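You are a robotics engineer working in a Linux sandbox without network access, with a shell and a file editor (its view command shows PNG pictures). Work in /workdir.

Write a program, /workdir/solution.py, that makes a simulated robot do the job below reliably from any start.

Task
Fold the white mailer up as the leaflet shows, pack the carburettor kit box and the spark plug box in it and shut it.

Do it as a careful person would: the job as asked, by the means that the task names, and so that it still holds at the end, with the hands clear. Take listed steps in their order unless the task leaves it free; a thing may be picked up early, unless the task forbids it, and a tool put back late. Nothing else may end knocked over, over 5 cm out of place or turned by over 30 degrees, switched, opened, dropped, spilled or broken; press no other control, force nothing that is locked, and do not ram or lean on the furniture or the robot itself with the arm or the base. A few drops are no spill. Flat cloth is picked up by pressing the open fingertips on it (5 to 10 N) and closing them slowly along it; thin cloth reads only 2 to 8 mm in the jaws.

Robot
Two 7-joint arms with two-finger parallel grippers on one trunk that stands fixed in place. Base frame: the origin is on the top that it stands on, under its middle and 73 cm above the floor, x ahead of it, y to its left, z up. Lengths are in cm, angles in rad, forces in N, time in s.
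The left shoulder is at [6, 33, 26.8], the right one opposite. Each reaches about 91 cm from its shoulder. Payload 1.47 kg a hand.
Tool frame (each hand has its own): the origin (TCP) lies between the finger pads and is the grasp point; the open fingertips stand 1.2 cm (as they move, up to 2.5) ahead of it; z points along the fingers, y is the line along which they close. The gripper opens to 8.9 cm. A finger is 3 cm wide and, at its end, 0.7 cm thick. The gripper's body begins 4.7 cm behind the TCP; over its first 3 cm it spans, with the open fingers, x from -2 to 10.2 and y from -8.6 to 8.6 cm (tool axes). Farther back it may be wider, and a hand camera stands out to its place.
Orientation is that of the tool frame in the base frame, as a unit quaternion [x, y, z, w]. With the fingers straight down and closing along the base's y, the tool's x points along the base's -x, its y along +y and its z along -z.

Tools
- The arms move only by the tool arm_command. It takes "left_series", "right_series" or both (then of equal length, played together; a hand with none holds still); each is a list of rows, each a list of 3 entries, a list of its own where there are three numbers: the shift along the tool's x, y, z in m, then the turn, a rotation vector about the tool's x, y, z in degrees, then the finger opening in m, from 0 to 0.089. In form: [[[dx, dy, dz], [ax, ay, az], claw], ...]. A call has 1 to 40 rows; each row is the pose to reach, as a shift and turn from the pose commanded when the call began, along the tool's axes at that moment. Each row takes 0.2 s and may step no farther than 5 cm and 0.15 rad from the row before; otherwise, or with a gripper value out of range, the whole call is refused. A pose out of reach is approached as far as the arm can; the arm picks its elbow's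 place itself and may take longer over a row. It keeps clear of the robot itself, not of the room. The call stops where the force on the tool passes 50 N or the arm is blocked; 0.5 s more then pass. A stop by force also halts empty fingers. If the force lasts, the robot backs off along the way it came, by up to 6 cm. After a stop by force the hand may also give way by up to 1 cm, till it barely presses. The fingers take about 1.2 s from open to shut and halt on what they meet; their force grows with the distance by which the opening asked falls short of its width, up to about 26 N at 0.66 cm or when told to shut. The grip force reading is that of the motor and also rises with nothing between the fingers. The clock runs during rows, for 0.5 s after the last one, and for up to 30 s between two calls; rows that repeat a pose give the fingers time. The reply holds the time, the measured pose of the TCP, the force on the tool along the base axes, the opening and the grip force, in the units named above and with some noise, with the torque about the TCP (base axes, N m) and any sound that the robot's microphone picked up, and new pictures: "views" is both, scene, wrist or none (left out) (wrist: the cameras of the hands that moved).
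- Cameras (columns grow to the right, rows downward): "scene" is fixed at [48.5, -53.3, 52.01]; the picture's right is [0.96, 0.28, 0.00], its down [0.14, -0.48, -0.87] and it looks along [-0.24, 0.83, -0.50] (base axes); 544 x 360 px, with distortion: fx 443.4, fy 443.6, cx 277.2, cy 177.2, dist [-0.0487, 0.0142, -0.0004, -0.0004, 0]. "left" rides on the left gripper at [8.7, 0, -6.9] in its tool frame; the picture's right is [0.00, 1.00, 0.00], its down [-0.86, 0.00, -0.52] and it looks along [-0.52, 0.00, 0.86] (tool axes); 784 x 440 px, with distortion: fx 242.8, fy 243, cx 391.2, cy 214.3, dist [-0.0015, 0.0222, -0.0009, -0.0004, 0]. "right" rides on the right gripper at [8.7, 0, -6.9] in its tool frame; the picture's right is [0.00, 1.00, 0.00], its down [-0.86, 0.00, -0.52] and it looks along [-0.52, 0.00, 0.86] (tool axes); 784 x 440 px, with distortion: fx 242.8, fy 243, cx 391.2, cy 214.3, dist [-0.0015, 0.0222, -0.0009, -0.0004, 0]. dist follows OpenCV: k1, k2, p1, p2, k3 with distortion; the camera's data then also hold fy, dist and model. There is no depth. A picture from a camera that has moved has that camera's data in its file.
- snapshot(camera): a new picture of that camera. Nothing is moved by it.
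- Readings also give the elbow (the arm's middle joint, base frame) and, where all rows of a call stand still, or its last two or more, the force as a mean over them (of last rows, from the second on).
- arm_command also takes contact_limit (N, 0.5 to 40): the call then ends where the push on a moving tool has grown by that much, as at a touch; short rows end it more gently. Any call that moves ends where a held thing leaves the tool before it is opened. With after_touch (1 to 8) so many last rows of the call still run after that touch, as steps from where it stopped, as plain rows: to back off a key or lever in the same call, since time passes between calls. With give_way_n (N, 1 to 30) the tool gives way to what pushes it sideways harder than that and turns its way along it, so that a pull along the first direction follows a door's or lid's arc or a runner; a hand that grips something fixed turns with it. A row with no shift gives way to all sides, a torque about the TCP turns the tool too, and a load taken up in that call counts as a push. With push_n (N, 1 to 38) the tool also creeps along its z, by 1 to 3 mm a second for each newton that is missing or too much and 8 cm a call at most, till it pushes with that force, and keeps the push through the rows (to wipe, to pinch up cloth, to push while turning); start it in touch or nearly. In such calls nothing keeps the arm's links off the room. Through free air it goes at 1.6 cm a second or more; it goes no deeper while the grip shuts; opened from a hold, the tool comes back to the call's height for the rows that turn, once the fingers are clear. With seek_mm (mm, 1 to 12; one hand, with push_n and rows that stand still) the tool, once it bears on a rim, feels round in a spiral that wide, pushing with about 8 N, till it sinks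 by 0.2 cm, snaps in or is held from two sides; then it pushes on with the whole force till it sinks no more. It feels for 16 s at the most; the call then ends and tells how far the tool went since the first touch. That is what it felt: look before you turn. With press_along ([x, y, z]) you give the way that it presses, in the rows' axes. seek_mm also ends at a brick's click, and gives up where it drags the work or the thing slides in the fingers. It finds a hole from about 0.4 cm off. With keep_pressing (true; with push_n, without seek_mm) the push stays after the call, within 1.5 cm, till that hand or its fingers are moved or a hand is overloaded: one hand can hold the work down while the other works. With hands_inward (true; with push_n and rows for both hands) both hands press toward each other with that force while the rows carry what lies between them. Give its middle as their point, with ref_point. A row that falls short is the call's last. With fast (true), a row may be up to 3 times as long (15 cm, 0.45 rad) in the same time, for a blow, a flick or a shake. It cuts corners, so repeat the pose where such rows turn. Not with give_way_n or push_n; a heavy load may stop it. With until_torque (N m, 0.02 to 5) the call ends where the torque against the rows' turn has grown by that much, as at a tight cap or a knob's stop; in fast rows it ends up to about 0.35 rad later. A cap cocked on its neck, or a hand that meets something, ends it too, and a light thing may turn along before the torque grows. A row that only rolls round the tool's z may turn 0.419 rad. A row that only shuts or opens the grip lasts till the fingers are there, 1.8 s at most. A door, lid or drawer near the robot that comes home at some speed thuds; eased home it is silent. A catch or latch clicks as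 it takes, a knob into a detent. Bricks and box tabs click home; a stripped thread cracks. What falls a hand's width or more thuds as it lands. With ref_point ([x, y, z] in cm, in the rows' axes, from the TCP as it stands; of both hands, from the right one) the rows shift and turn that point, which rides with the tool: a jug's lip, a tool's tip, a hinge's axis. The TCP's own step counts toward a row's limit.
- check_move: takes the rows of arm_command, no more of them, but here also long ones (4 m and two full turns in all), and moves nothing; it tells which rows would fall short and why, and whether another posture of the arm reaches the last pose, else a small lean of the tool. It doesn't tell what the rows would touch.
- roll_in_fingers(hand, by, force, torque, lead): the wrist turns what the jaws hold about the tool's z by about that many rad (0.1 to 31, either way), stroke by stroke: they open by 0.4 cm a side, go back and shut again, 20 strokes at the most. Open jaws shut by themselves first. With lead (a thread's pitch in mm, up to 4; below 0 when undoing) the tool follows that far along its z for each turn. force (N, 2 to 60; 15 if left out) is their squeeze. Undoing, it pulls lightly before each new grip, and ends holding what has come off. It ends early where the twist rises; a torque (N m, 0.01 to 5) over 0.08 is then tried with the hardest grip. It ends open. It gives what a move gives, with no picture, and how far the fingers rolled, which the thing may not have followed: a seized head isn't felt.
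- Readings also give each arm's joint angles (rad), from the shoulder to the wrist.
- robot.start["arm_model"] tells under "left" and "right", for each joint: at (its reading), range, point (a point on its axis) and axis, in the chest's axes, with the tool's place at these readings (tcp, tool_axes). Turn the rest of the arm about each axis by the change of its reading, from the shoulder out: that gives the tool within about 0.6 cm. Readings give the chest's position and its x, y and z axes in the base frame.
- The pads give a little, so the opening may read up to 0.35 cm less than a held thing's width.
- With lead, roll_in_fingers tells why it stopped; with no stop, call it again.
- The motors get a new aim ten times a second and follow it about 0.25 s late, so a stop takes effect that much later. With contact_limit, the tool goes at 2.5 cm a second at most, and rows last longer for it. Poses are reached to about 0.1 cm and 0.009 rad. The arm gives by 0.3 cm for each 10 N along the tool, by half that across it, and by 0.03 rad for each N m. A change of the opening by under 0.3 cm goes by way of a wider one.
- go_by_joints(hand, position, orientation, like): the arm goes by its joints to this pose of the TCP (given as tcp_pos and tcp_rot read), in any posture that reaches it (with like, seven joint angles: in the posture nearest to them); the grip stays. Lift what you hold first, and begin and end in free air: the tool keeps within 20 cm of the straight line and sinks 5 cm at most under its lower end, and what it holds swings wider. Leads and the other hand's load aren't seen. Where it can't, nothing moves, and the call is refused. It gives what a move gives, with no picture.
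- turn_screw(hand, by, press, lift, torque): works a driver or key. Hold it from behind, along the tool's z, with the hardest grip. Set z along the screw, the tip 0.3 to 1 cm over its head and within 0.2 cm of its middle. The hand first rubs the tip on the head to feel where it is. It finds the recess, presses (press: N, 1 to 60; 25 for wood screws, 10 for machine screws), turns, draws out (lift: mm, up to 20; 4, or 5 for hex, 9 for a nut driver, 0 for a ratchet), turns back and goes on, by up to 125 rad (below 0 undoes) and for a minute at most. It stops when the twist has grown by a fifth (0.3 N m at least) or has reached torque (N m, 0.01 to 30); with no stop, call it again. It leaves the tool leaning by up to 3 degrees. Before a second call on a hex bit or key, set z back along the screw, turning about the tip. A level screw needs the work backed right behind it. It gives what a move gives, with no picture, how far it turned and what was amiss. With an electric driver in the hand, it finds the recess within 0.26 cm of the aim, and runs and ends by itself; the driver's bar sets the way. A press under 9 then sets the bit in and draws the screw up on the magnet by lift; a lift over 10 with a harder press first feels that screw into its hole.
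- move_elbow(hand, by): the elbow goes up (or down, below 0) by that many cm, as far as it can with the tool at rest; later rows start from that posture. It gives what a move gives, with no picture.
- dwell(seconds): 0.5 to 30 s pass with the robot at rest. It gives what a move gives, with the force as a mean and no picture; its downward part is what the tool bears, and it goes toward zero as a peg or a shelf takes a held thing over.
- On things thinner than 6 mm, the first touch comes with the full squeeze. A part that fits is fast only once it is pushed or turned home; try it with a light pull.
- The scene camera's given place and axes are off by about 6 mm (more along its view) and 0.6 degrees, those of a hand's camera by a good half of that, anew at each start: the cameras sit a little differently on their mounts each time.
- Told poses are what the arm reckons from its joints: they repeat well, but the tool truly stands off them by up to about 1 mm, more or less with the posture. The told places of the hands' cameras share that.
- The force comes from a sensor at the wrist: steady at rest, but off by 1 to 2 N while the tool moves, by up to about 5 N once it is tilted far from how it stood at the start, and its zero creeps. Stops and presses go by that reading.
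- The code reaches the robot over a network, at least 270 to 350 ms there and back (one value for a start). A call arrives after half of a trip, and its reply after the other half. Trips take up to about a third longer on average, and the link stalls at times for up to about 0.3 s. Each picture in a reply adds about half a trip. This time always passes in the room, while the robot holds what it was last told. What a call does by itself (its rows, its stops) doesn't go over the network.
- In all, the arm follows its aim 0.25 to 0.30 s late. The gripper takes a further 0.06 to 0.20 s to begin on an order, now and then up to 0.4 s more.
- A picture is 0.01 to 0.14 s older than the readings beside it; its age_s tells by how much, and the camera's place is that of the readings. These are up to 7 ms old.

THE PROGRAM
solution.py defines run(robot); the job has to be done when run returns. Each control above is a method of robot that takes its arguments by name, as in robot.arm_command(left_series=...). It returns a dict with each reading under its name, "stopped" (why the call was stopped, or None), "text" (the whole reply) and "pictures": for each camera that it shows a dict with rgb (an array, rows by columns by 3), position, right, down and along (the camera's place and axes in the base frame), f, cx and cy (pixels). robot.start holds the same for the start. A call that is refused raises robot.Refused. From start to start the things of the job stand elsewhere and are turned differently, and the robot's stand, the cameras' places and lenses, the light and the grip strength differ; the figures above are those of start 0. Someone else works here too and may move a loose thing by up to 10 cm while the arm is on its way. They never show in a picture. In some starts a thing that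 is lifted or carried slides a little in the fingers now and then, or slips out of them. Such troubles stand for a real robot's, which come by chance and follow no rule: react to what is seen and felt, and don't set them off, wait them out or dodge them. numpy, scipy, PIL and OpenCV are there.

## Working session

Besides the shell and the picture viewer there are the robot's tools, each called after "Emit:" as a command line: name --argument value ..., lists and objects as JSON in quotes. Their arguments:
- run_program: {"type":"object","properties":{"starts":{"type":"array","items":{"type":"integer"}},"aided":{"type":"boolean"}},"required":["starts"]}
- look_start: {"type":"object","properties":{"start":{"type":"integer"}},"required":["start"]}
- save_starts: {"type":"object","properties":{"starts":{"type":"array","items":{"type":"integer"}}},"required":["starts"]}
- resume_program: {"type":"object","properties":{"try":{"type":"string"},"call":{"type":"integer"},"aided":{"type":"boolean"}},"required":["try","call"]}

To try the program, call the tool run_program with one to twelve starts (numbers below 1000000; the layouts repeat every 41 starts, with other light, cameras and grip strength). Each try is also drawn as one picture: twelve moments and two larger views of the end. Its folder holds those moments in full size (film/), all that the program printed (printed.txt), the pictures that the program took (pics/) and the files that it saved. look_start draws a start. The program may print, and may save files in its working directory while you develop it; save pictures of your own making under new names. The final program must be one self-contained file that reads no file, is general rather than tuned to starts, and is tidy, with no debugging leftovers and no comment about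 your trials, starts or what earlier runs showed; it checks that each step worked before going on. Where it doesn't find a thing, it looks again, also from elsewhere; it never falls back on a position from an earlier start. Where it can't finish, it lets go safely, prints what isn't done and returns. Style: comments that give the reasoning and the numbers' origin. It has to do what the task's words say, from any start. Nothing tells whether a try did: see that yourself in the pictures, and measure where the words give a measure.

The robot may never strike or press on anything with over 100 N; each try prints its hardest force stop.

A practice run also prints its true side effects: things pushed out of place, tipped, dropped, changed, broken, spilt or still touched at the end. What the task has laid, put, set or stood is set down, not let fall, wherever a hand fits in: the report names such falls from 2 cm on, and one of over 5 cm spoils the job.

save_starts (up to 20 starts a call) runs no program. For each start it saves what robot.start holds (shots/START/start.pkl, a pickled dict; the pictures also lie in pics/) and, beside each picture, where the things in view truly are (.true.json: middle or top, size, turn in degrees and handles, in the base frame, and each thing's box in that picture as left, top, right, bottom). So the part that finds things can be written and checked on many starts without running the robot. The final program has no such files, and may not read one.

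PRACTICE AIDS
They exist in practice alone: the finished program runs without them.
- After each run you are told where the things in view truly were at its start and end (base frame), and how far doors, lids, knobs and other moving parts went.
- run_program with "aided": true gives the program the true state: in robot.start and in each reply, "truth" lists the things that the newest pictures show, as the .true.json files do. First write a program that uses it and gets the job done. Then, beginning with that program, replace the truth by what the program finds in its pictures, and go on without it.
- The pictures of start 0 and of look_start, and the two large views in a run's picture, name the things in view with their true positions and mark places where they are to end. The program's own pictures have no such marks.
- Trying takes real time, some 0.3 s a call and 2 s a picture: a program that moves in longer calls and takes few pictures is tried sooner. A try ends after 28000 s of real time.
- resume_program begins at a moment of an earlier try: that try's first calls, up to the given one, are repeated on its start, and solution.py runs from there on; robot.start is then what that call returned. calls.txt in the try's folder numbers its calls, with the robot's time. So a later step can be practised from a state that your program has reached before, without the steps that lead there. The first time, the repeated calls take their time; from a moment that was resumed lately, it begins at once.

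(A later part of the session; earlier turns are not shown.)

Emit:
run_program --starts '[0,17,32]' --aided true

```text
start 0: the program ran to its end; ended at 635 s after 277 calls; force stops 0; side effects: none; picture: runs/064_start0/film.png
truly, at the start (base frame, cm): white mailer middle [24.9, 16.9, 0.2], turned 79.0 degrees; carburettor kit box middle [7.7, 47.9, 0.9], turned -175.0 degrees; white mailer inside top [24.5, 17.0, 0.3], turned 79.0 degrees; spark plug box middle [32.9, -6.4, 1.1], turned -177.0 degrees; blue t-shirt middle [1.7, 80.3, 4.8], its own corners (two of the hem, then the upper outer ends) [[-7.7, 79.4, 0.8], [2.8, 82.2, 0.6], [-6.3, 67.4, 1.6], [-5.2, 86.2, 0.5]], the middle of its top edge [12.7, 77.0, 0.9], 12% lying open; washing basket middle [2.5, 78.0, 4.3], turned 90.0 degrees; white mailer left front ear middle [30.6, 4.3, 0.2], turned to -0.0 degrees (shut 90.0, open 0.0); white mailer front wall middle [33.0, 15.3, 0.2], turned to 0.0 degrees (shut 90.0, open 0.0); white mailer left outer wall middle [22.4, 4.7, 0.2], turned to -0.0 degrees (shut 90.0, open 0.0); white mailer left wall top middle [21.7, 1.3, 0.2], turned to -0.0 degrees (shut 90.0, open 0.0); white mailer left inner wall middle [21.0, -2.1, 0.2], turned to -0.0 degrees (shut 90.0, open 0.0); white mailer right front ear middle [35.1, 26.3, 0.2], turned to -0.0 degrees (shut 90.0, open 0.0)
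truly, at the end (base frame, cm): white mailer left wall top middle [27.2, -12.3, 6.4], turned to 93.2 degrees (shut 90.0, open 0.0); white mailer left outer wall middle [27.2, -12.6, 3.3], turned to 89.6 degrees (shut 90.0, open 0.0); white mailer left front ear middle [30.4, -12.3, 3.4], turned to 89.4 degrees (shut 90.0, open 0.0); white mailer left lid wing middle [27.0, -11.5, 3.9], turned to 89.0 degrees (shut 90.0, open 0.0); white mailer left inner wall middle [27.2, -11.9, 3.4], turned to 86.2 degrees (shut 90.0, open 0.0); white mailer right wall top middle [27.0, 5.8, 6.5], turned to 90.8 degrees (shut 90.0, open 0.0); white mailer right outer wall middle [27.0, 6.1, 3.3], turned to 89.6 degrees (shut 90.0, open 0.0); white mailer right front ear middle [30.2, 5.8, 3.4], turned to 89.4 degrees (shut 90.0, open 0.0); white mailer right inner wall middle [27.0, 5.4, 3.4], turned to 88.6 degrees (shut 90.0, open 0.0); white mailer right lid wing middle [26.8, 5.0, 3.9], turned to 88.9 degrees (shut 90.0, open 0.0); white mailer lid middle [27.0, -3.3, 6.2], turned to 91.4 degrees (shut 90.0, open 0.0); white mailer front wall middle [32.5, -3.2, 3.3], turned to 84.4 degrees (shut 90.0, open 0.0); white mailer tuck flap middle [32.0, -3.2, 3.2], turned to 88.0 degrees (shut 90.0, open 0.0); white mailer back wall middle [22.0, -3.3, 3.3], turned to 91.2 degrees (shut 90.0, open 0.0); blue tray middle [5.5, -59.0, 1.8], turned 90.0 degrees
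truly, parts that move: white mailer left front ear turns from 90 (shut) to 0 (open) degrees: -0 at the start, -0 to 166.7 on the way, 89.4 at the end; white mailer front wall turns from 90 (shut) to 0 (open) degrees: 0 at the start, -20.7 to 111.3 on the way, 84.4 at the end; white mailer left outer wall turns from 90 (shut) to 0 (open) degrees: -0 at the start, -2.6 to 90.6 on the way, 89.6 at the end; white mailer left wall top turns from 90 (shut) to 0 (open) degrees: -0 at the start, -0 to 97 on the way, 93.2 at the end; white mailer left inner wall turns from 90 (shut) to 0 (open) degrees: -0 at the start, -0 to 109.4 on the way, 86.2 at the end; white mailer right front ear turns from 90 (shut) to 0 (open) degrees: -0 at the start, -0 to 169.1 on the way, 89.4 at the end; white mailer right inner wall turns from 90 (shut) to 0 (open) degrees: -0 at the start, -0 to 109.1 on the way, 88.6 at the end; white mailer right wall top turns from 90 (shut) to 0 (open) degrees: -0 at the start, -0 to 99 on the way, 90.8 at the end
ALL DONE 634.8

start 17: the program ran to its end; ended at 655 s after 252 calls; force stops 0; side effects: none; picture: runs/064_start17/film.png
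truly, at the start (base frame, cm): white mailer middle [26.6, -1.1, 0.2], turned 62.0 degrees; carburettor kit box middle [31.4, 37.6, 0.9], turned -19.0 degrees; white mailer inside top [26.3, -0.9, 0.3], turned 62.0 degrees; spark plug box middle [32.5, -24.4, 1.1], turned 121.0 degrees; white mailer right inner wall middle [35.7, 16.0, 0.2], turned to -0.0 degrees (shut 90.0, open 0.0); white mailer right wall top middle [34.1, 13.0, 0.2], turned to -0.0 degrees (shut 90.0, open 0.0); white mailer front wall middle [33.9, -5.0, 0.2], turned to 0.0 degrees (shut 90.0, open 0.0); white mailer right outer wall middle [32.5, 9.9, 0.2], turned to -0.0 degrees (shut 90.0, open 0.0); white mailer left front ear middle [28.6, -14.9, 0.2], turned to -0.0 degrees (shut 90.0, open 0.0); white mailer right front ear middle [39.1, 5.0, 0.2], turned to -0.0 degrees (shut 90.0, open 0.0); white mailer right back ear middle [24.7, 12.6, 0.2], turned to 0.0 degrees (shut 90.0, open 0.0); white mailer left outer wall middle [20.8, -12.2, 0.2], turned to -0.0 degrees (shut 90.0, open 0.0); white mailer right lid wing middle [17.0, 15.8, 0.2], turned to 0.0 degrees (shut 90.0, open 0.0); white mailer left wall top middle [19.2, -15.3, 0.2], turned to -0.0 degrees (shut 90.0, open 0.0); white mailer left inner wall middle [17.6, -18.3, 0.2], turned to -0.0 degrees (shut 90.0, open 0.0); white mailer back wall middle [19.3, 2.8, 0.2], turned to -0.0 degrees (shut 90.0, open 0.0)
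truly, at the end (base frame, cm): white mailer left wall top middle [27.0, -12.6, 6.4], turned to 92.5 degrees (shut 90.0, open 0.0); white mailer left outer wall middle [27.0, -12.9, 3.3], turned to 89.6 degrees (shut 90.0, open 0.0); white mailer left front ear middle [30.2, -12.6, 3.4], turned to 89.4 degrees (shut 90.0, open 0.0); white mailer left lid wing middle [26.9, -11.8, 3.9], turned to 89.0 degrees (shut 90.0, open 0.0); white mailer left inner wall middle [27.0, -12.2, 3.4], turned to 86.9 degrees (shut 90.0, open 0.0); white mailer right wall top middle [27.1, 5.5, 6.5], turned to 90.2 degrees (shut 90.0, open 0.0); white mailer right outer wall middle [27.1, 5.8, 3.3], turned to 89.6 degrees (shut 90.0, open 0.0); white mailer right front ear middle [30.3, 5.4, 3.4], turned to 89.4 degrees (shut 90.0, open 0.0); white mailer lid middle [27.0, -3.6, 6.2], turned to 91.4 degrees (shut 90.0, open 0.0); white mailer right inner wall middle [27.1, 5.1, 3.4], turned to 89.2 degrees (shut 90.0, open 0.0); white mailer right lid wing middle [26.9, 4.7, 3.9], turned to 89.0 degrees (shut 90.0, open 0.0); white mailer front wall middle [32.5, -3.6, 3.3], turned to 84.2 degrees (shut 90.0, open 0.0); white mailer tuck flap middle [32.0, -3.6, 3.2], turned to 88.0 degrees (shut 90.0, open 0.0); white mailer back wall middle [22.0, -3.5, 3.3], turned to 91.2 degrees (shut 90.0, open 0.0); washing basket middle [2.5, 58.0, 4.3], turned 90.0 degrees; blue t-shirt middle [1.7, 60.3, 4.8], its own corners (two of the hem, then the upper outer ends) [[-7.7, 59.4, 0.8], [2.8, 62.2, 0.6], [-6.3, 47.4, 1.6], [-5.2, 66.2, 0.5]], the middle of its top edge [12.7, 57.0, 0.9], 12% lying open
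truly, parts that move: white mailer right inner wall turns from 90 (shut) to 0 (open) degrees: -0 at the start, -0 to 109.4 on the way, 89.2 at the end; white mailer right wall top turns from 90 (shut) to 0 (open) degrees: -0 at the start, -0 to 98.8 on the way, 90.2 at the end; white mailer front wall turns from 90 (shut) to 0 (open) degrees: 0 at the start, -23 to 111.6 on the way, 84.2 at the end; white mailer right outer wall turns from 90 (shut) to 0 (open) degrees: -0 at the start, -0.1 to 90.5 on the way, 89.6 at the end; white mailer left front ear turns from 90 (shut) to 0 (open) degrees: -0 at the start, -0 to 166.8 on the way, 89.4 at the end; white mailer right front ear turns from 90 (shut) to 0 (open) degrees: -0 at the start, -0 to 161.7 on the way, 89.4 at the end; white mailer right back ear turns from 90 (shut) to 0 (open) degrees: 0 at the start, 0 to 168.7 on the way, 89.5 at the end; white mailer left outer wall turns from 90 (shut) to 0 (open) degrees: -0 at the start, -2.8 to 90.6 on the way, 89.6 at the end
107 true_up_walls sup 0.64 at [26.2, -3.0] 67 err u-0.20 v0.38 y0.5 front=88/87 back=89/89
137 second_side sup 0.45 at [26.7, 1.0] 112 err u-0.09 v0.06 y0.2 front=86/87 back=89/89 t+=90/94
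208 take_hold sup 0.62 at [26.8, 0.8] 112 err u0.18 v0.51 y1.0
215 take_hold sup 0.82 at [26.6, 0.9] 113 err u-0.03 v0.43 y-0.3
229 take_hold sup 0.45 at [27.1, -0.4] 90 err u-0.01 v-0.02 y-0.1 lid=7/8 tuck=41/38 i-=90/86
ALL DONE 654.6

start 32: the program ran to its end; ended at 677 s after 283 calls; force stops 0; side effects: none; picture: runs/064_start32/film.png
truly, at the start (base frame, cm): white mailer middle [22.5, 28.1, 0.2], turned 71.0 degrees; carburettor kit box middle [21.1, 54.7, 0.9], turned 125.0 degrees; white mailer inside top [22.1, 28.2, 0.3], turned 71.0 degrees; spark plug box middle [15.1, -0.8, 1.1], turned 100.0 degrees; blue t-shirt middle [1.7, 80.3, 4.8], its own corners (two of the hem, then the upper outer ends) [[-7.7, 79.4, 0.8], [2.7, 82.2, 0.6], [-6.4, 67.4, 1.6], [-5.2, 86.2, 0.5]], the middle of its top edge [12.7, 77.0, 0.9], 12% lying open; washing basket middle [2.5, 78.0, 4.3], turned 90.0 degrees; white mailer left front ear middle [26.5, 14.7, 0.2], turned to -0.0 degrees (shut 90.0, open 0.0); white mailer front wall middle [30.3, 25.3, 0.2], turned to 0.0 degrees (shut 90.0, open 0.0); white mailer right lid wing middle [10.5, 43.4, 0.2], turned to 0.0 degrees (shut 90.0, open 0.0); white mailer left wall top middle [17.2, 13.0, 0.2], turned to -0.0 degrees (shut 90.0, open 0.0); white mailer left outer wall middle [18.4, 16.3, 0.2], turned to -0.0 degrees (shut 90.0, open 0.0)
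truly, at the end (base frame, cm): white mailer left wall top middle [27.2, -12.5, 6.4], turned to 92.6 degrees (shut 90.0, open 0.0); white mailer left outer wall middle [27.2, -12.8, 3.3], turned to 89.6 degrees (shut 90.0, open 0.0); white mailer left front ear middle [30.4, -12.5, 3.4], turned to 89.4 degrees (shut 90.0, open 0.0); white mailer left lid wing middle [27.0, -11.7, 3.9], turned to 88.7 degrees (shut 90.0, open 0.0); white mailer left inner wall middle [27.2, -12.1, 3.4], turned to 87.0 degrees (shut 90.0, open 0.0); white mailer right wall top middle [27.0, 5.5, 6.5], turned to 90.7 degrees (shut 90.0, open 0.0); white mailer right outer wall middle [27.0, 5.9, 3.3], turned to 89.6 degrees (shut 90.0, open 0.0); white mailer right front ear middle [30.2, 5.6, 3.4], turned to 89.4 degrees (shut 90.0, open 0.0); white mailer lid middle [27.0, -3.5, 6.2], turned to 91.4 degrees (shut 90.0, open 0.0); white mailer right inner wall middle [27.0, 5.2, 3.4], turned to 88.7 degrees (shut 90.0, open 0.0); white mailer right lid wing middle [26.8, 4.8, 3.9], turned to 89.0 degrees (shut 90.0, open 0.0); white mailer front wall middle [32.5, -3.4, 3.3], turned to 84.3 degrees (shut 90.0, open 0.0); white mailer tuck flap middle [32.0, -3.4, 3.2], turned to 88.0 degrees (shut 90.0, open 0.0); white mailer back wall middle [22.0, -3.5, 3.3], turned to 91.2 degrees (shut 90.0, open 0.0); blue tray middle [5.5, -59.0, 1.8], turned 90.0 degrees
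truly, parts that move: white mailer left front ear turns from 90 (shut) to 0 (open) degrees: -0 at the start, -0 to 167.7 on the way, 89.4 at the end; white mailer front wall turns from 90 (shut) to 0 (open) degrees: 0 at the start, -21.1 to 111.8 on the way, 84.3 at the end; white mailer right lid wing turns from 90 (shut) to 0 (open) degrees: 0 at the start, 0 to 92.1 on the way, 89 at the end; white mailer left wall top turns from 90 (shut) to 0 (open) degrees: -0 at the start, -0 to 97.1 on the way, 92.6 at the end; white mailer left outer wall turns from 90 (shut) to 0 (open) degrees: -0 at the start, -2.9 to 90.6 on the way, 89.6 at the end; white mailer right front ear turns from 90 (shut) to 0 (open) degrees: -0 at the start, -0 to 171.9 on the way, 89.4 at the end; white mailer right outer wall turns from 90 (shut) to 0 (open) degrees: -0 at the start, -0.1 to 90.6 on the way, 89.6 at the end; white mailer right wall top turns from 90 (shut) to 0 (open) degrees: -0 at the start, -0 to 98.8 on the way, 90.7 at the end
ALL DONE 677.1
```

Emit:
run_program --starts '[8,35,3,4,5,7,9,11,14,15,16,18]' --aided true

```text
start 8: the program ran to its end; ended at 746 s after 308 calls; force stops 0; side effects: none; picture: runs/065_start8/film.png
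truly, at the start (base frame, cm): white mailer middle [22.2, 23.9, 0.2], turned 71.0 degrees; carburettor kit box middle [15.0, 54.4, 0.9], turned -94.0 degrees; white mailer inside top [21.8, 24.0, 0.3], turned 71.0 degrees; spark plug box middle [26.9, -7.5, 1.1], turned 40.0 degrees; blue t-shirt middle [1.7, 80.3, 4.8], its own corners (two of the hem, then the upper outer ends) [[-7.7, 79.4, 0.8], [2.8, 82.2, 0.6], [-6.3, 67.4, 1.6], [-5.2, 86.2, 0.5]], the middle of its top edge [12.7, 77.0, 0.9], 12% lying open; washing basket middle [2.5, 78.0, 4.3], turned 90.0 degrees; white mailer left front ear middle [26.1, 10.6, 0.2], turned to -0.0 degrees (shut 90.0, open 0.0); white mailer front wall middle [30.0, 21.2, 0.2], turned to 0.0 degrees (shut 90.0, open 0.0); white mailer left outer wall middle [18.0, 12.1, 0.2], turned to -0.0 degrees (shut 90.0, open 0.0); white mailer left wall top middle [16.9, 8.8, 0.2], turned to -0.0 degrees (shut 90.0, open 0.0); white mailer left inner wall middle [15.7, 5.6, 0.2], turned to -0.0 degrees (shut 90.0, open 0.0); white mailer right front ear middle [33.6, 31.8, 0.2], turned to -0.0 degrees (shut 90.0, open 0.0); white mailer left back ear middle [10.8, 16.0, 0.2], turned to 0.0 degrees (shut 90.0, open 0.0); white mailer right lid wing middle [10.2, 39.3, 0.2], turned to 0.0 degrees (shut 90.0, open 0.0); hand cleaner tin middle [-31.0, 76.0, 5.0], turned 90.0 degrees; white mailer back wall middle [14.4, 26.7, 0.2], turned to -0.0 degrees (shut 90.0, open 0.0)
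truly, at the end (base frame, cm): white mailer left wall top middle [27.3, -12.4, 6.4], turned to 93.2 degrees (shut 90.0, open 0.0); white mailer left outer wall middle [27.3, -12.7, 3.3], turned to 89.6 degrees (shut 90.0, open 0.0); white mailer left front ear middle [30.5, -12.3, 3.4], turned to 89.4 degrees (shut 90.0, open 0.0); white mailer left lid wing middle [27.1, -11.6, 3.9], turned to 89.0 degrees (shut 90.0, open 0.0); white mailer left inner wall middle [27.3, -12.0, 3.4], turned to 86.1 degrees (shut 90.0, open 0.0); white mailer right wall top middle [27.0, 5.7, 6.4], turned to 91.0 degrees (shut 90.0, open 0.0); white mailer right outer wall middle [27.0, 6.0, 3.3], turned to 89.6 degrees (shut 90.0, open 0.0); white mailer right front ear middle [30.2, 5.7, 3.4], turned to 89.4 degrees (shut 90.0, open 0.0); white mailer right inner wall middle [27.0, 5.3, 3.4], turned to 88.4 degrees (shut 90.0, open 0.0); white mailer right lid wing middle [26.9, 4.9, 3.9], turned to 89.0 degrees (shut 90.0, open 0.0); white mailer lid middle [27.1, -3.3, 6.2], turned to 91.4 degrees (shut 90.0, open 0.0); white mailer front wall middle [32.6, -3.3, 3.3], turned to 84.5 degrees (shut 90.0, open 0.0); white mailer tuck flap middle [32.0, -3.3, 3.2], turned to 88.0 degrees (shut 90.0, open 0.0); white mailer back wall middle [22.1, -3.4, 3.3], turned to 91.2 degrees (shut 90.0, open 0.0); blue tray middle [5.5, -59.0, 1.8], turned 90.0 degrees
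truly, parts that move: white mailer left front ear turns from 90 (shut) to 0 (open) degrees: -0 at the start, -0 to 170 on the way, 89.4 at the end; white mailer front wall turns from 90 (shut) to 0 (open) degrees: 0 at the start, -21.5 to 111.8 on the way, 84.5 at the end; white mailer left outer wall turns from 90 (shut) to 0 (open) degrees: -0 at the start, -2.7 to 90.6 on the way, 89.6 at the end; white mailer left wall top turns from 90 (shut) to 0 (open) degrees: -0 at the start, -0 to 95.3 on the way, 93.2 at the end; white mailer left inner wall turns from 90 (shut) to 0 (open) degrees: -0 at the start, -0 to 109.6 on the way, 86.1 at the end; white mailer right front ear turns from 90 (shut) to 0 (open) degrees: -0 at the start, -0 to 164.8 on the way, 89.4 at the end; white mailer left back ear turns from 90 (shut) to 0 (open) degrees: 0 at the start, -2.8 to 169.2 on the way, 89.5 at the end; white mailer right lid wing turns from 90 (shut) to 0 (open) degrees: 0 at the start, 0 to 92.1 on the way, 89 at the end
Trouble: the card cannot be held down.
  withdraw at call 55
Trouble: the card cannot be held down.
  withdraw at call 76
ALL DONE 746.0

start 35: the program ran to its end; ended at 678 s after 277 calls; force stops 0; side effects: none; picture: runs/065_start35/film.png
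truly, at the start (base frame, cm): white mailer middle [15.6, 7.8, 0.2], turned 62.0 degrees; carburettor kit box middle [18.0, 49.0, 0.9], turned -85.0 degrees; white mailer inside top [15.3, 8.0, 0.3], turned 62.0 degrees; spark plug box middle [18.8, -28.4, 1.1], turned 137.0 degrees; blue t-shirt middle [-3.3, 65.3, 4.8], its own corners (two of the hem, then the upper outer ends) [[-12.7, 64.4, 0.8], [-2.3, 67.2, 0.6], [-11.4, 52.4, 1.6], [-10.2, 71.2, 0.5]], the middle of its top edge [7.7, 62.0, 0.9], 12% lying open; washing basket middle [-2.5, 63.0, 4.3], turned 90.0 degrees; white mailer right front ear middle [28.1, 13.9, 0.2], turned to -0.0 degrees (shut 90.0, open 0.0); white mailer front wall middle [22.9, 3.9, 0.2], turned to 0.0 degrees (shut 90.0, open 0.0); white mailer right wall top middle [23.1, 21.9, 0.2], turned to -0.0 degrees (shut 90.0, open 0.0); white mailer right outer wall middle [21.5, 18.8, 0.2], turned to -0.0 degrees (shut 90.0, open 0.0); white mailer right inner wall middle [24.7, 24.9, 0.2], turned to -0.0 degrees (shut 90.0, open 0.0); white mailer left front ear middle [17.5, -6.0, 0.2], turned to -0.0 degrees (shut 90.0, open 0.0)
truly, at the end (base frame, cm): white mailer left wall top middle [27.0, -12.3, 6.4], turned to 93.4 degrees (shut 90.0, open 0.0); white mailer left outer wall middle [27.0, -12.6, 3.3], turned to 89.6 degrees (shut 90.0, open 0.0); white mailer left front ear middle [30.2, -12.3, 3.4], turned to 89.4 degrees (shut 90.0, open 0.0); white mailer left lid wing middle [26.8, -11.5, 3.9], turned to 89.0 degrees (shut 90.0, open 0.0); white mailer left inner wall middle [27.0, -11.9, 3.3], turned to 85.9 degrees (shut 90.0, open 0.0); white mailer right wall top middle [26.9, 5.7, 6.4], turned to 91.2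 degrees (shut 90.0, open 0.0); white mailer right outer wall middle [26.9, 6.1, 3.3], turned to 89.6 degrees (shut 90.0, open 0.0); white mailer right front ear middle [30.1, 5.7, 3.4], turned to 89.4 degrees (shut 90.0, open 0.0); white mailer right inner wall middle [26.9, 5.4, 3.4], turned to 88.2 degrees (shut 90.0, open 0.0); white mailer right lid wing middle [26.8, 5.0, 3.9], turned to 89.0 degrees (shut 90.0, open 0.0); white mailer lid middle [26.9, -3.3, 6.2], turned to 91.4 degrees (shut 90.0, open 0.0); white mailer front wall middle [32.4, -3.3, 3.3], turned to 84.5 degrees (shut 90.0, open 0.0); white mailer tuck flap middle [31.9, -3.3, 3.2], turned to 88.0 degrees (shut 90.0, open 0.0); white mailer back wall middle [21.9, -3.3, 3.3], turned to 91.2 degrees (shut 90.0, open 0.0)
truly, parts that move: white mailer right front ear turns from 90 (shut) to 0 (open) degrees: -0 at the start, -0 to 167 on the way, 89.4 at the end; white mailer front wall turns from 90 (shut) to 0 (open) degrees: 0 at the start, -23.7 to 111.5 on the way, 84.5 at the end; white mailer right wall top turns from 90 (shut) to 0 (open) degrees: -0 at the start, -0 to 98.9 on the way, 91.2 at the end; white mailer right outer wall turns from 90 (shut) to 0 (open) degrees: -0 at the start, -0.7 to 90.5 on the way, 89.6 at the end; white mailer right inner wall turns from 90 (shut) to 0 (open) degrees: -0 at the start, -0 to 109.7 on the way, 88.2 at the end; white mailer left front ear turns from 90 (shut) to 0 (open) degrees: -0 at the start, -0 to 167.3 on the way, 89.4 at the end; white mailer right back ear turns from 90 (shut) to 0 (open) degrees: 0 at the start, -0.4 to 170.6 on the way, 89.5 at the end; white mailer right lid wing turns from 90 (shut) to 0 (open) degrees: 0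 at the start, 0 to 93.4 on the way, 89 at the end
255 take_hold sup 0.48 at [27.2, 0.0] 89 err u0.04 v0.19 y0.3 lid=7/8 tuck=38/39 t-=90/94 i-=90/85
ALL DONE 677.6

start 3: the program ran to its end; ended at 582 s after 252 calls; force stops 0; side effects: none; picture: runs/065_start3/film.png
truly, at the start (base frame, cm): white mailer middle [20.8, 11.8, 0.2], turned 103.0 degrees; carburettor kit box middle [29.2, 39.2, 0.9], turned -174.0 degrees; white mailer inside top [20.4, 11.7, 0.3], turned 103.0 degrees; spark plug box middle [18.9, -26.7, 1.1], turned 57.0 degrees; blue t-shirt middle [1.7, 60.3, 4.8], its own corners (two of the hem, then the upper outer ends) [[-7.7, 59.4, 0.8], [2.8, 62.2, 0.6], [-6.3, 47.4, 1.6], [-5.2, 66.2, 0.5]], the middle of its top edge [12.7, 57.0, 0.9], 12% lying open; washing basket middle [2.5, 58.0, 4.3], turned 90.0 degrees; white mailer left front ear middle [31.3, 2.6, 0.2], turned to -0.0 degrees (shut 90.0, open 0.0); white mailer right inner wall middle [16.5, 30.7, 0.2], turned to -0.0 degrees (shut 90.0, open 0.0); white mailer left inner wall middle [25.1, -7.1, 0.2], turned to -0.0 degrees (shut 90.0, open 0.0); white mailer left wall top middle [24.3, -3.8, 0.2], turned to -0.0 degrees (shut 90.0, open 0.0); white mailer front wall middle [28.9, 13.6, 0.2], turned to 0.0 degrees (shut 90.0, open 0.0); white mailer left outer wall middle [23.6, -0.4, 0.2], turned to -0.0 degrees (shut 90.0, open 0.0); white mailer right wall top middle [17.3, 27.4, 0.2], turned to -0.0 degrees (shut 90.0, open 0.0); hand cleaner tin middle [-31.0, 56.0, 5.0], turned 90.0 degrees
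truly, at the end (base frame, cm): white mailer left wall top middle [27.1, -12.5, 6.4], turned to 93.5 degrees (shut 90.0, open 0.0); white mailer left outer wall middle [27.1, -12.9, 3.3], turned to 89.6 degrees (shut 90.0, open 0.0); white mailer left front ear middle [30.3, -12.5, 3.4], turned to 89.4 degrees (shut 90.0, open 0.0); white mailer left lid wing middle [27.0, -11.7, 3.9], turned to 89.0 degrees (shut 90.0, open 0.0); white mailer left inner wall middle [27.1, -12.1, 3.3], turned to 85.9 degrees (shut 90.0, open 0.0); white mailer right wall top middle [27.1, 5.5, 6.4], turned to 91.0 degrees (shut 90.0, open 0.0); white mailer right outer wall middle [27.1, 5.9, 3.3], turned to 89.6 degrees (shut 90.0, open 0.0); white mailer right front ear middle [30.3, 5.5, 3.4], turned to 89.4 degrees (shut 90.0, open 0.0); white mailer lid middle [27.1, -3.5, 6.2], turned to 91.5 degrees (shut 90.0, open 0.0); white mailer right inner wall middle [27.1, 5.1, 3.4], turned to 88.3 degrees (shut 90.0, open 0.0); white mailer right lid wing middle [27.0, 4.7, 3.9], turned to 89.0 degrees (shut 90.0, open 0.0); white mailer front wall middle [32.6, -3.5, 3.3], turned to 84.5 degrees (shut 90.0, open 0.0); white mailer tuck flap middle [32.0, -3.5, 3.2], turned to 88.0 degrees (shut 90.0, open 0.0); white mailer back wall middle [22.0, -3.5, 3.3], turned to 91.2 degrees (shut 90.0, open 0.0); washing basket middle [2.5, 58.0, 4.3], turned 90.0 degrees; blue t-shirt middle [1.7, 60.3, 4.8], its own corners (two of the hem, then the upper outer ends) [[-7.7, 59.4, 0.8], [2.8, 62.2, 0.6], [-6.3, 47.4, 1.6], [-5.2, 66.2, 0.5]], the middle of its top edge [12.7, 57.0, 0.9], 12% lying open
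truly, parts that move: white mailer left front ear turns from 90 (shut) to 0 (open) degrees: -0 at the start, -0 to 167.4 on the way, 89.4 at the end; white mailer right inner wall turns from 90 (shut) to 0 (open) degrees: -0 at the start, -0 to 109.7 on the way, 88.3 at the end; white mailer left inner wall turns from 90 (shut) to 0 (open) degrees: -0 at the start, -0 to 109.9 on the way, 85.9 at the end; white mailer left wall top turns from 90 (shut) to 0 (open) degrees: -0 at the start, -0 to 98.3 on the way, 93.5 at the end; white mailer front wall turns from 90 (shut) to 0 (open) degrees: 0 at the start, -22.4 to 111.8 on the way, 84.5 at the end; white mailer left outer wall turns from 90 (shut) to 0 (open) degrees: -0 at the start, -2.6 to 90.5 on the way, 89.6 at the end; white mailer right wall top turns from 90 (shut) to 0 (open) degrees: -0 at the start, -0 to 98.3 on the way, 91 at the end; white mailer right front ear turns from 90 (shut) to 0 (open) degrees: -0 at the start, -0 to 162.3 on the way, 89.4 at the end
230 take_hold sup 0.63 at [27.2, 0.1] 90 err u-0.04 v-0.02 y0.3 lid=7/7 tuck=44/39 t-=90/94 i-=90/85
ALL DONE 581.8

start 4: the program ran to its end; ended at 591 s after 254 calls; force stops 0; side effects: none; picture: runs/065_start4/film.png
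truly, at the start (base frame, cm): white mailer middle [28.1, 12.8, 0.2], turned 70.0 degrees; carburettor kit box middle [25.9, 45.0, 0.9], turned 24.0 degrees; white mailer inside top [27.7, 13.0, 0.3], turned 70.0 degrees; spark plug box middle [19.9, -16.5, 1.1], turned 101.0 degrees; blue t-shirt middle [1.7, 65.3, 4.8], its own corners (two of the hem, then the upper outer ends) [[-7.7, 64.4, 0.8], [2.8, 67.2, 0.6], [-6.3, 52.4, 1.6], [-5.2, 71.2, 0.5]], the middle of its top edge [12.7, 62.0, 0.9], 12% lying open; washing basket middle [2.5, 63.0, 4.3], turned 90.0 degrees; white mailer front wall middle [35.8, 10.0, 0.2], turned to 0.0 degrees (shut 90.0, open 0.0); white mailer left front ear middle [31.8, -0.5, 0.2], turned to -0.0 degrees (shut 90.0, open 0.0); white mailer right front ear middle [39.6, 20.6, 0.2], turned to -0.0 degrees (shut 90.0, open 0.0); white mailer left outer wall middle [23.7, 1.1, 0.2], turned to -0.0 degrees (shut 90.0, open 0.0); white mailer left wall top middle [22.5, -2.2, 0.2], turned to -0.0 degrees (shut 90.0, open 0.0); white mailer left inner wall middle [21.4, -5.3, 0.2], turned to -0.0 degrees (shut 90.0, open 0.0); white mailer right outer wall middle [32.4, 24.6, 0.2], turned to -0.0 degrees (shut 90.0, open 0.0); white mailer right wall top middle [33.6, 27.8, 0.2], turned to -0.0 degrees (shut 90.0, open 0.0); white mailer left back ear middle [16.5, 5.1, 0.2], turned to 0.0 degrees (shut 90.0, open 0.0); white mailer back wall middle [20.3, 15.7, 0.2], turned to -0.0 degrees (shut 90.0, open 0.0)
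truly, at the end (base frame, cm): white mailer left wall top middle [27.2, -12.5, 6.4], turned to 93.5 degrees (shut 90.0, open 0.0); white mailer left outer wall middle [27.2, -12.8, 3.3], turned to 89.6 degrees (shut 90.0, open 0.0); white mailer left front ear middle [30.4, -12.5, 3.4], turned to 89.4 degrees (shut 90.0, open 0.0); white mailer left lid wing middle [27.0, -11.7, 3.9], turned to 89.0 degrees (shut 90.0, open 0.0); white mailer left inner wall middle [27.2, -12.1, 3.3], turned to 85.8 degrees (shut 90.0, open 0.0); white mailer right wall top middle [27.2, 5.6, 6.4], turned to 91.1 degrees (shut 90.0, open 0.0); white mailer right outer wall middle [27.2, 5.9, 3.3], turned to 89.6 degrees (shut 90.0, open 0.0); white mailer right front ear middle [30.4, 5.6, 3.4], turned to 89.4 degrees (shut 90.0, open 0.0); white mailer right inner wall middle [27.2, 5.2, 3.4], turned to 88.3 degrees (shut 90.0, open 0.0); white mailer right lid wing middle [27.0, 4.8, 3.9], turned to 89.0 degrees (shut 90.0, open 0.0); white mailer lid middle [27.1, -3.4, 6.2], turned to 91.4 degrees (shut 90.0, open 0.0); white mailer front wall middle [32.6, -3.4, 3.3], turned to 84.4 degrees (shut 90.0, open 0.0); white mailer tuck flap middle [32.1, -3.4, 3.2], turned to 88.0 degrees (shut 90.0, open 0.0); white mailer back wall middle [22.1, -3.4, 3.3], turned to 91.2 degrees (shut 90.0, open 0.0); washing basket middle [2.5, 63.0, 4.3], turned 90.0 degrees; blue t-shirt middle [1.7, 65.3, 4.8], its own corners (two of the hem, then the upper outer ends) [[-7.7, 64.4, 0.8], [2.8, 67.2, 0.6], [-6.3, 52.4, 1.6], [-5.2, 71.2, 0.5]], the middle of its top edge [12.7, 62.0, 0.9], 12% lying open
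truly, parts that move: white mailer front wall turns from 90 (shut) to 0 (open) degrees: 0 at the start, -22.3 to 111.7 on the way, 84.4 at the end; white mailer left front ear turns from 90 (shut) to 0 (open) degrees: -0 at the start, -0 to 169.6 on the way, 89.4 at the end; white mailer right front ear turns from 90 (shut) to 0 (open) degrees: -0 at the start, -0 to 166 on the way, 89.4 at the end; white mailer left outer wall turns from 90 (shut) to 0 (open) degrees: -0 at the start, -2.6 to 90.5 on the way, 89.6 at the end; white mailer left wall top turns from 90 (shut) to 0 (open) degrees: -0 at the start, -0 to 98.4 on the way, 93.5 at the end; white mailer left inner wall turns from 90 (shut) to 0 (open) degrees: -0 at the start, -0 to 108.2 on the way, 85.8 at the end; white mailer right outer wall turns from 90 (shut) to 0 (open) degrees: -0 at the start, -0.4 to 90.5 on the way, 89.6 at the end; white mailer right wall top turns from 90 (shut) to 0 (open) degrees: -0 at the start, -0 to 98.9 on the way, 91.1 at the end
ALL DONE 590.8

start 5: the program ran to its end; ended at 599 s after 254 calls; force stops 0; side effects: none; picture: runs/065_start5/film.png
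truly, at the start (base frame, cm): white mailer middle [27.7, 17.8, 0.2], turned 76.0 degrees; carburettor kit box middle [29.2, 47.1, 0.9], turned 120.0 degrees; white mailer inside top [27.3, 17.9, 0.3], turned 76.0 degrees; spark plug box middle [15.5, -20.2, 1.1], turned 139.0 degrees; blue t-shirt middle [1.7, 70.3, 4.8], its own corners (two of the hem, then the upper outer ends) [[-7.7, 69.4, 0.8], [2.8, 72.2, 0.6], [-6.3, 57.4, 1.6], [-5.2, 76.2, 0.5]], the middle of its top edge [12.7, 67.0, 0.9], 12% lying open; washing basket middle [2.5, 68.0, 4.3], turned 90.0 degrees; white mailer left front ear middle [32.8, 4.9, 0.2], turned to -0.0 degrees (shut 90.0, open 0.0); white mailer front wall middle [35.7, 15.7, 0.2], turned to 0.0 degrees (shut 90.0, open 0.0); white mailer left outer wall middle [24.6, 5.7, 0.2], turned to -0.0 degrees (shut 90.0, open 0.0); white mailer left wall top middle [23.7, 2.3, 0.2], turned to -0.0 degrees (shut 90.0, open 0.0); white mailer left inner wall middle [22.8, -1.0, 0.2], turned to -0.0 degrees (shut 90.0, open 0.0); white mailer right front ear middle [38.4, 26.7, 0.2], turned to -0.0 degrees (shut 90.0, open 0.0); white mailer left back ear middle [17.0, 8.9, 0.2], turned to 0.0 degrees (shut 90.0, open 0.0); white mailer right outer wall middle [30.8, 29.9, 0.2], turned to -0.0 degrees (shut 90.0, open 0.0); white mailer back wall middle [19.6, 19.9, 0.2], turned to -0.0 degrees (shut 90.0, open 0.0); white mailer right wall top middle [31.7, 33.3, 0.2], turned to -0.0 degrees (shut 90.0, open 0.0)
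truly, at the end (base frame, cm): white mailer left wall top middle [27.0, -12.5, 6.4], turned to 93.2 degrees (shut 90.0, open 0.0); white mailer left outer wall middle [27.0, -12.9, 3.3], turned to 89.6 degrees (shut 90.0, open 0.0); white mailer left front ear middle [30.2, -12.5, 3.4], turned to 89.4 degrees (shut 90.0, open 0.0); white mailer left lid wing middle [26.9, -11.8, 3.9], turned to 87.9 degrees (shut 90.0, open 0.0); white mailer left inner wall middle [27.0, -12.2, 3.3], turned to 87.2 degrees (shut 90.0, open 0.0); white mailer right wall top middle [27.0, 5.5, 6.4], turned to 91.2 degrees (shut 90.0, open 0.0); white mailer right outer wall middle [27.0, 5.8, 3.3], turned to 89.6 degrees (shut 90.0, open 0.0); white mailer right front ear middle [30.2, 5.5, 3.4], turned to 89.4 degrees (shut 90.0, open 0.0); white mailer lid middle [27.0, -3.5, 6.2], turned to 91.4 degrees (shut 90.0, open 0.0); white mailer right inner wall middle [27.0, 5.1, 3.4], turned to 88.2 degrees (shut 90.0, open 0.0); white mailer right lid wing middle [26.9, 4.7, 3.9], turned to 89.0 degrees (shut 90.0, open 0.0); white mailer front wall middle [32.5, -3.5, 3.3], turned to 84.7 degrees (shut 90.0, open 0.0); white mailer tuck flap middle [31.9, -3.5, 3.2], turned to 88.0 degrees (shut 90.0, open 0.0); white mailer back wall middle [21.9, -3.5, 3.3], turned to 91.2 degrees (shut 90.0, open 0.0)
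truly, parts that move: white mailer left front ear turns from 90 (shut) to 0 (open) degrees: -0 at the start, -0 to 169 on the way, 89.4 at the end; white mailer front wall turns from 90 (shut) to 0 (open) degrees: 0 at the start, -23.1 to 112.2 on the way, 84.7 at the end; white mailer left outer wall turns from 90 (shut) to 0 (open) degrees: -0 at the start, -3 to 90.6 on the way, 89.6 at the end; white mailer left wall top turns from 90 (shut) to 0 (open) degrees: -0 at the start, -0 to 98 on the way, 93.2 at the end; white mailer left inner wall turns from 90 (shut) to 0 (open) degrees: -0 at the start, -0 to 110 on the way, 87.2 at the end; white mailer right front ear turns from 90 (shut) to 0 (open) degrees: -0 at the start, -0 to 165.8 on the way, 89.4 at the end; white mailer left back ear turns from 90 (shut) to 0 (open) degrees: 0 at the start, -3.1 to 170 on the way, 89.5 at the end; white mailer right outer wall turns from 90 (shut) to 0 (open) degrees: -0 at the start, -0.1 to 90.5 on the way, 89.6 at the end
ALL DONE 599.1

start 7: the program ran to its end; ended at 705 s after 311 calls; force stops 0; side effects: none; picture: runs/065_start7/film.png
truly, at the start (base frame, cm): white mailer middle [21.2, 17.7, 0.2], turned 113.0 degrees; carburettor kit box middle [6.0, 47.3, 0.9], turned 47.0 degrees; white mailer inside top [20.9, 17.5, 0.3], turned 113.0 degrees; spark plug box middle [27.4, -18.7, 1.1], turned 45.0 degrees; blue t-shirt middle [1.7, 80.3, 4.8], its own corners (two of the hem, then the upper outer ends) [[-7.7, 79.4, 0.8], [2.8, 82.2, 0.6], [-6.3, 67.4, 1.6], [-5.2, 86.2, 0.5]], the middle of its top edge [12.7, 77.0, 0.9], 12% lying open; washing basket middle [2.5, 78.0, 4.3], turned 90.0 degrees; white mailer left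 front ear middle [33.1, 10.5, 0.2], turned to -0.0 degrees (shut 90.0, open 0.0); white mailer left inner wall middle [28.8, -0.2, 0.2], turned to -0.0 degrees (shut 90.0, open 0.0); white mailer left wall top middle [27.5, 2.9, 0.2], turned to -0.0 degrees (shut 90.0, open 0.0); white mailer left outer wall middle [26.1, 6.2, 0.2], turned to -0.0 degrees (shut 90.0, open 0.0); white mailer front wall middle [28.9, 20.9, 0.2], turned to 0.0 degrees (shut 90.0, open 0.0); white mailer left back ear middle [18.1, 4.1, 0.2], turned to 0.0 degrees (shut 90.0, open 0.0)
truly, at the end (base frame, cm): white mailer left wall top middle [27.1, -12.1, 6.4], turned to 92.7 degrees (shut 90.0, open 0.0); white mailer left outer wall middle [27.1, -12.4, 3.3], turned to 89.6 degrees (shut 90.0, open 0.0); white mailer left front ear middle [30.3, -12.0, 3.4], turned to 89.4 degrees (shut 90.0, open 0.0); white mailer left lid wing middle [26.9, -11.3, 3.9], turned to 88.6 degrees (shut 90.0, open 0.0); white mailer left inner wall middle [27.1, -11.7, 3.4], turned to 87.0 degrees (shut 90.0, open 0.0); white mailer right wall top middle [27.0, 6.0, 6.5], turned to 90.2 degrees (shut 90.0, open 0.0); white mailer right outer wall middle [27.0, 6.3, 3.3], turned to 89.6 degrees (shut 90.0, open 0.0); white mailer right front ear middle [30.2, 6.0, 3.4], turned to 89.4 degrees (shut 90.0, open 0.0); white mailer right inner wall middle [27.0, 5.6, 3.4], turned to 89.2 degrees (shut 90.0, open 0.0); white mailer right lid wing middle [26.9, 5.2, 3.9], turned to 88.9 degrees (shut 90.0, open 0.0); white mailer lid middle [27.0, -3.0, 6.2], turned to 91.4 degrees (shut 90.0, open 0.0); white mailer front wall middle [32.5, -3.0, 3.3], turned to 84.4 degrees (shut 90.0, open 0.0); white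 mailer tuck flap middle [32.0, -3.0, 3.2], turned to 88.0 degrees (shut 90.0, open 0.0); white mailer back wall middle [22.0, -3.0, 3.3], turned to 91.2 degrees (shut 90.0, open 0.0); blue tray middle [5.5, -59.0, 1.8], turned 90.0 degrees
truly, parts that move: white mailer left front ear turns from 90 (shut) to 0 (open) degrees: -0 at the start, -0 to 167.4 on the way, 89.4 at the end; white mailer left inner wall turns from 90 (shut) to 0 (open) degrees: -0 at the start, -0 to 109.3 on the way, 87 at the end; white mailer left wall top turns from 90 (shut) to 0 (open) degrees: -0 at the start, -0 to 97.6 on the way, 92.7 at the end; white mailer left outer wall turns from 90 (shut) to 0 (open) degrees: -0 at the start, -2.8 to 90.6 on the way, 89.6 at the end; white mailer front wall turns from 90 (shut) to 0 (open) degrees: 0 at the start, -22.8 to 111.8 on the way, 84.4 at the end; white mailer left back ear turns from 90 (shut) to 0 (open) degrees: 0 at the start, -2.8 to 171.5 on the way, 89.5 at the end; white mailer right front ear turns from 90 (shut) to 0 (open) degrees: -0 at the start, -0 to 167.6 on the way, 89.4 at the end; white mailer right outer wall turns from 90 (shut) to 0 (open) degrees: -0 at the start, -0.2 to 90.6 on the way, 89.6 at the end
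Trouble: what was held slipped out of the fingers.
  withdraw at call 204
ALL DONE 704.4

start 9: the program ran to its end; ended at 619 s after 265 calls; force stops 0; side effects: none; picture: runs/065_start9/film.png
truly, at the start (base frame, cm): white mailer middle [25.4, 5.2, 0.2], turned 100.0 degrees; carburettor kit box middle [25.2, 39.4, 0.9], turned 109.0 degrees; white mailer inside top [25.0, 5.1, 0.3], turned 100.0 degrees; spark plug box middle [7.0, -17.6, 1.1], turned 77.0 degrees; white mailer left front ear middle [35.4, -4.4, 0.2], turned to -0.0 degrees (shut 90.0, open 0.0); white mailer front wall middle [33.5, 6.7, 0.2], turned to 0.0 degrees (shut 90.0, open 0.0); white mailer right front ear middle [31.4, 17.7, 0.2], turned to -0.0 degrees (shut 90.0, open 0.0); white mailer right inner wall middle [21.9, 24.3, 0.2], turned to -0.0 degrees (shut 90.0, open 0.0); white mailer right wall top middle [22.5, 20.9, 0.2], turned to -0.0 degrees (shut 90.0, open 0.0); white mailer right outer wall middle [23.2, 17.5, 0.2], turned to -0.0 degrees (shut 90.0, open 0.0); white mailer left outer wall middle [27.6, -7.1, 0.2], turned to -0.0 degrees (shut 90.0, open 0.0); white mailer left wall top middle [28.3, -10.5, 0.2], turned to -0.0 degrees (shut 90.0, open 0.0); white mailer left inner wall middle [28.9, -13.9, 0.2], turned to -0.0 degrees (shut 90.0, open 0.0); white mailer right back ear middle [15.4, 14.8, 0.2], turned to 0.0 degrees (shut 90.0, open 0.0); white mailer left back ear middle [19.4, -7.3, 0.2], turned to 0.0 degrees (shut 90.0, open 0.0); white mailer back wall middle [17.2, 3.7, 0.2], turned to -0.0 degrees (shut 90.0, open 0.0)
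truly, at the end (base frame, cm): white mailer left wall top middle [27.3, -12.3, 6.4], turned to 92.9 degrees (shut 90.0, open 0.0); white mailer left outer wall middle [27.3, -12.7, 3.3], turned to 89.6 degrees (shut 90.0, open 0.0); white mailer left front ear middle [30.5, -12.2, 3.4], turned to 89.4 degrees (shut 90.0, open 0.0); white mailer left lid wing middle [27.1, -11.5, 3.9], turned to 89.0 degrees (shut 90.0, open 0.0); white mailer left inner wall middle [27.3, -11.9, 3.4], turned to 86.4 degrees (shut 90.0, open 0.0); white mailer right wall top middle [26.9, 5.7, 6.5], turned to 91.0 degrees (shut 90.0, open 0.0); white mailer right outer wall middle [26.9, 6.1, 3.3], turned to 89.6 degrees (shut 90.0, open 0.0); white mailer right front ear middle [30.1, 5.8, 3.4], turned to 89.4 degrees (shut 90.0, open 0.0); white mailer right inner wall middle [26.9, 5.3, 3.4], turned to 88.4 degrees (shut 90.0, open 0.0); white mailer right lid wing middle [26.8, 4.9, 3.9], turned to 89.0 degrees (shut 90.0, open 0.0); white mailer lid middle [27.1, -3.3, 6.2], turned to 91.5 degrees (shut 90.0, open 0.0); white mailer tuck flap middle [32.0, -3.2, 3.2], turned to 88.0 degrees (shut 90.0, open 0.0); white mailer front wall middle [32.6, -3.2, 3.3], turned to 84.4 degrees (shut 90.0, open 0.0); white mailer back wall middle [22.0, -3.4, 3.3], turned to 91.2 degrees (shut 90.0, open 0.0); washing basket middle [2.5, 63.0, 4.3], turned 90.0 degrees; blue t-shirt middle [1.7, 65.3, 4.8], its own corners (two of the hem, then the upper outer ends) [[-7.7, 64.4, 0.8], [2.7, 67.2, 0.6], [-6.4, 52.4, 1.6], [-5.2, 71.2, 0.5]], the middle of its top edge [12.7, 62.0, 0.9], 12% lying open
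truly, parts that move: white mailer left front ear turns from 90 (shut) to 0 (open) degrees: -0 at the start, -0 to 168.9 on the way, 89.4 at the end; white mailer front wall turns from 90 (shut) to 0 (open) degrees: 0 at the start, -21.4 to 111.6 on the way, 84.4 at the end; white mailer right front ear turns from 90 (shut) to 0 (open) degrees: -0 at the start, -0 to 165.6 on the way, 89.4 at the end; white mailer right inner wall turns from 90 (shut) to 0 (open) degrees: -0 at the start, -0 to 109.4 on the way, 88.4 at the end; white mailer right wall top turns from 90 (shut) to 0 (open) degrees: -0 at the start, -0 to 98.9 on the way, 91 at the end; white mailer right outer wall turns from 90 (shut) to 0 (open) degrees: -0 at the start, -0.5 to 90.5 on the way, 89.6 at the end; white mailer left outer wall turns from 90 (shut) to 0 (open) degrees: -0 at the start, -2.6 to 90.5 on the way, 89.6 at the end; white mailer left wall top turns from 90 (shut) to 0 (open) degrees: -0 at the start, -0 to 95.1 on the way, 92.9 at the end
ALL DONE 619.3

start 11: the program ran to its end; ended at 640 s after 267 calls; force stops 0; side effects: none; picture: runs/065_start11/film.png
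truly, at the start (base frame, cm): white mailer middle [21.6, 22.6, 0.2], turned 117.0 degrees; carburettor kit box middle [14.1, 57.1, 0.9], turned -40.0 degrees; white mailer inside top [21.2, 22.4, 0.3], turned 117.0 degrees; spark plug box middle [15.2, -14.6, 1.1], turned -175.0 degrees; blue t-shirt middle [1.7, 80.3, 4.8], its own corners (two of the hem, then the upper outer ends) [[-7.7, 79.4, 0.8], [2.8, 82.2, 0.6], [-6.3, 67.4, 1.6], [-5.2, 86.2, 0.5]], the middle of its top edge [12.7, 77.0, 0.9], 12% lying open; washing basket middle [2.5, 78.0, 4.3], turned 90.0 degrees; white mailer left front ear middle [34.0, 16.3, 0.2], turned to -0.0 degrees (shut 90.0, open 0.0); white mailer left inner wall middle [30.5, 5.4, 0.2], turned to -0.0 degrees (shut 90.0, open 0.0); white mailer left wall top middle [28.9, 8.4, 0.2], turned to -0.0 degrees (shut 90.0, open 0.0); white mailer left outer wall middle [27.3, 11.5, 0.2], turned to -0.0 degrees (shut 90.0, open 0.0); white mailer front wall middle [28.9, 26.4, 0.2], turned to 0.0 degrees (shut 90.0, open 0.0); white mailer left back ear middle [19.5, 8.8, 0.2], turned to 0.0 degrees (shut 90.0, open 0.0); white mailer back wall middle [14.2, 18.7, 0.2], turned to -0.0 degrees (shut 90.0, open 0.0)
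truly, at the end (base frame, cm): white mailer left wall top middle [27.2, -12.7, 6.4], turned to 93.5 degrees (shut 90.0, open 0.0); white mailer left outer wall middle [27.2, -13.0, 3.3], turned to 89.6 degrees (shut 90.0, open 0.0); white mailer left front ear middle [30.4, -12.7, 3.4], turned to 89.4 degrees (shut 90.0, open 0.0); white mailer left lid wing middle [27.0, -11.9, 3.9], turned to 88.9 degrees (shut 90.0, open 0.0); white mailer left inner wall middle [27.2, -12.3, 3.3], turned to 85.9 degrees (shut 90.0, open 0.0); white mailer right wall top middle [26.9, 5.3, 6.4], turned to 91.0 degrees (shut 90.0, open 0.0); white mailer right outer wall middle [26.9, 5.7, 3.3], turned to 89.6 degrees (shut 90.0, open 0.0); white mailer right front ear middle [30.1, 5.4, 3.4], turned to 89.4 degrees (shut 90.0, open 0.0); white mailer lid middle [27.0, -3.7, 6.2], turned to 91.4 degrees (shut 90.0, open 0.0); white mailer right inner wall middle [26.9, 4.9, 3.4], turned to 88.3 degrees (shut 90.0, open 0.0); white mailer right lid wing middle [26.8, 4.5, 3.9], turned to 89.0 degrees (shut 90.0, open 0.0); white mailer front wall middle [32.5, -3.6, 3.3], turned to 84.5 degrees (shut 90.0, open 0.0); white mailer tuck flap middle [32.0, -3.6, 3.2], turned to 88.0 degrees (shut 90.0, open 0.0); white mailer back wall middle [22.0, -3.8, 3.3], turned to 91.2 degrees (shut 90.0, open 0.0); blue tray middle [5.5, -59.0, 1.8], turned 90.0 degrees
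truly, parts that move: white mailer left front ear turns from 90 (shut) to 0 (open) degrees: -0 at the start, -0 to 167.2 on the way, 89.4 at the end; white mailer left inner wall turns from 90 (shut) to 0 (open) degrees: -0 at the start, -0 to 109.8 on the way, 85.9 at the end; white mailer left wall top turns from 90 (shut) to 0 (open) degrees: -0 at the start, -0 to 98.2 on the way, 93.5 at the end; white mailer left outer wall turns from 90 (shut) to 0 (open) degrees: -0 at the start, -2.7 to 90.6 on the way, 89.6 at the end; white mailer front wall turns from 90 (shut) to 0 (open) degrees: 0 at the start, -21.6 to 111.8 on the way, 84.5 at the end; white mailer left back ear turns from 90 (shut) to 0 (open) degrees: 0 at the start, -2.7 to 170.9 on the way, 89.5 at the end; white mailer back wall turns from 90 (shut) to 0 (open) degrees: -0 at the start, -0 to 139.3 on the way, 91.2 at the end; white mailer right front ear turns from 90 (shut) to 0 (open) degrees: -0 at the start, -0 to 168.1 on the way, 89.4 at the end
ALL DONE 639.7

start 14: the program ran to its end; ended at 625 s after 267 calls; force stops 0; side effects: none; picture: runs/065_start14/film.png
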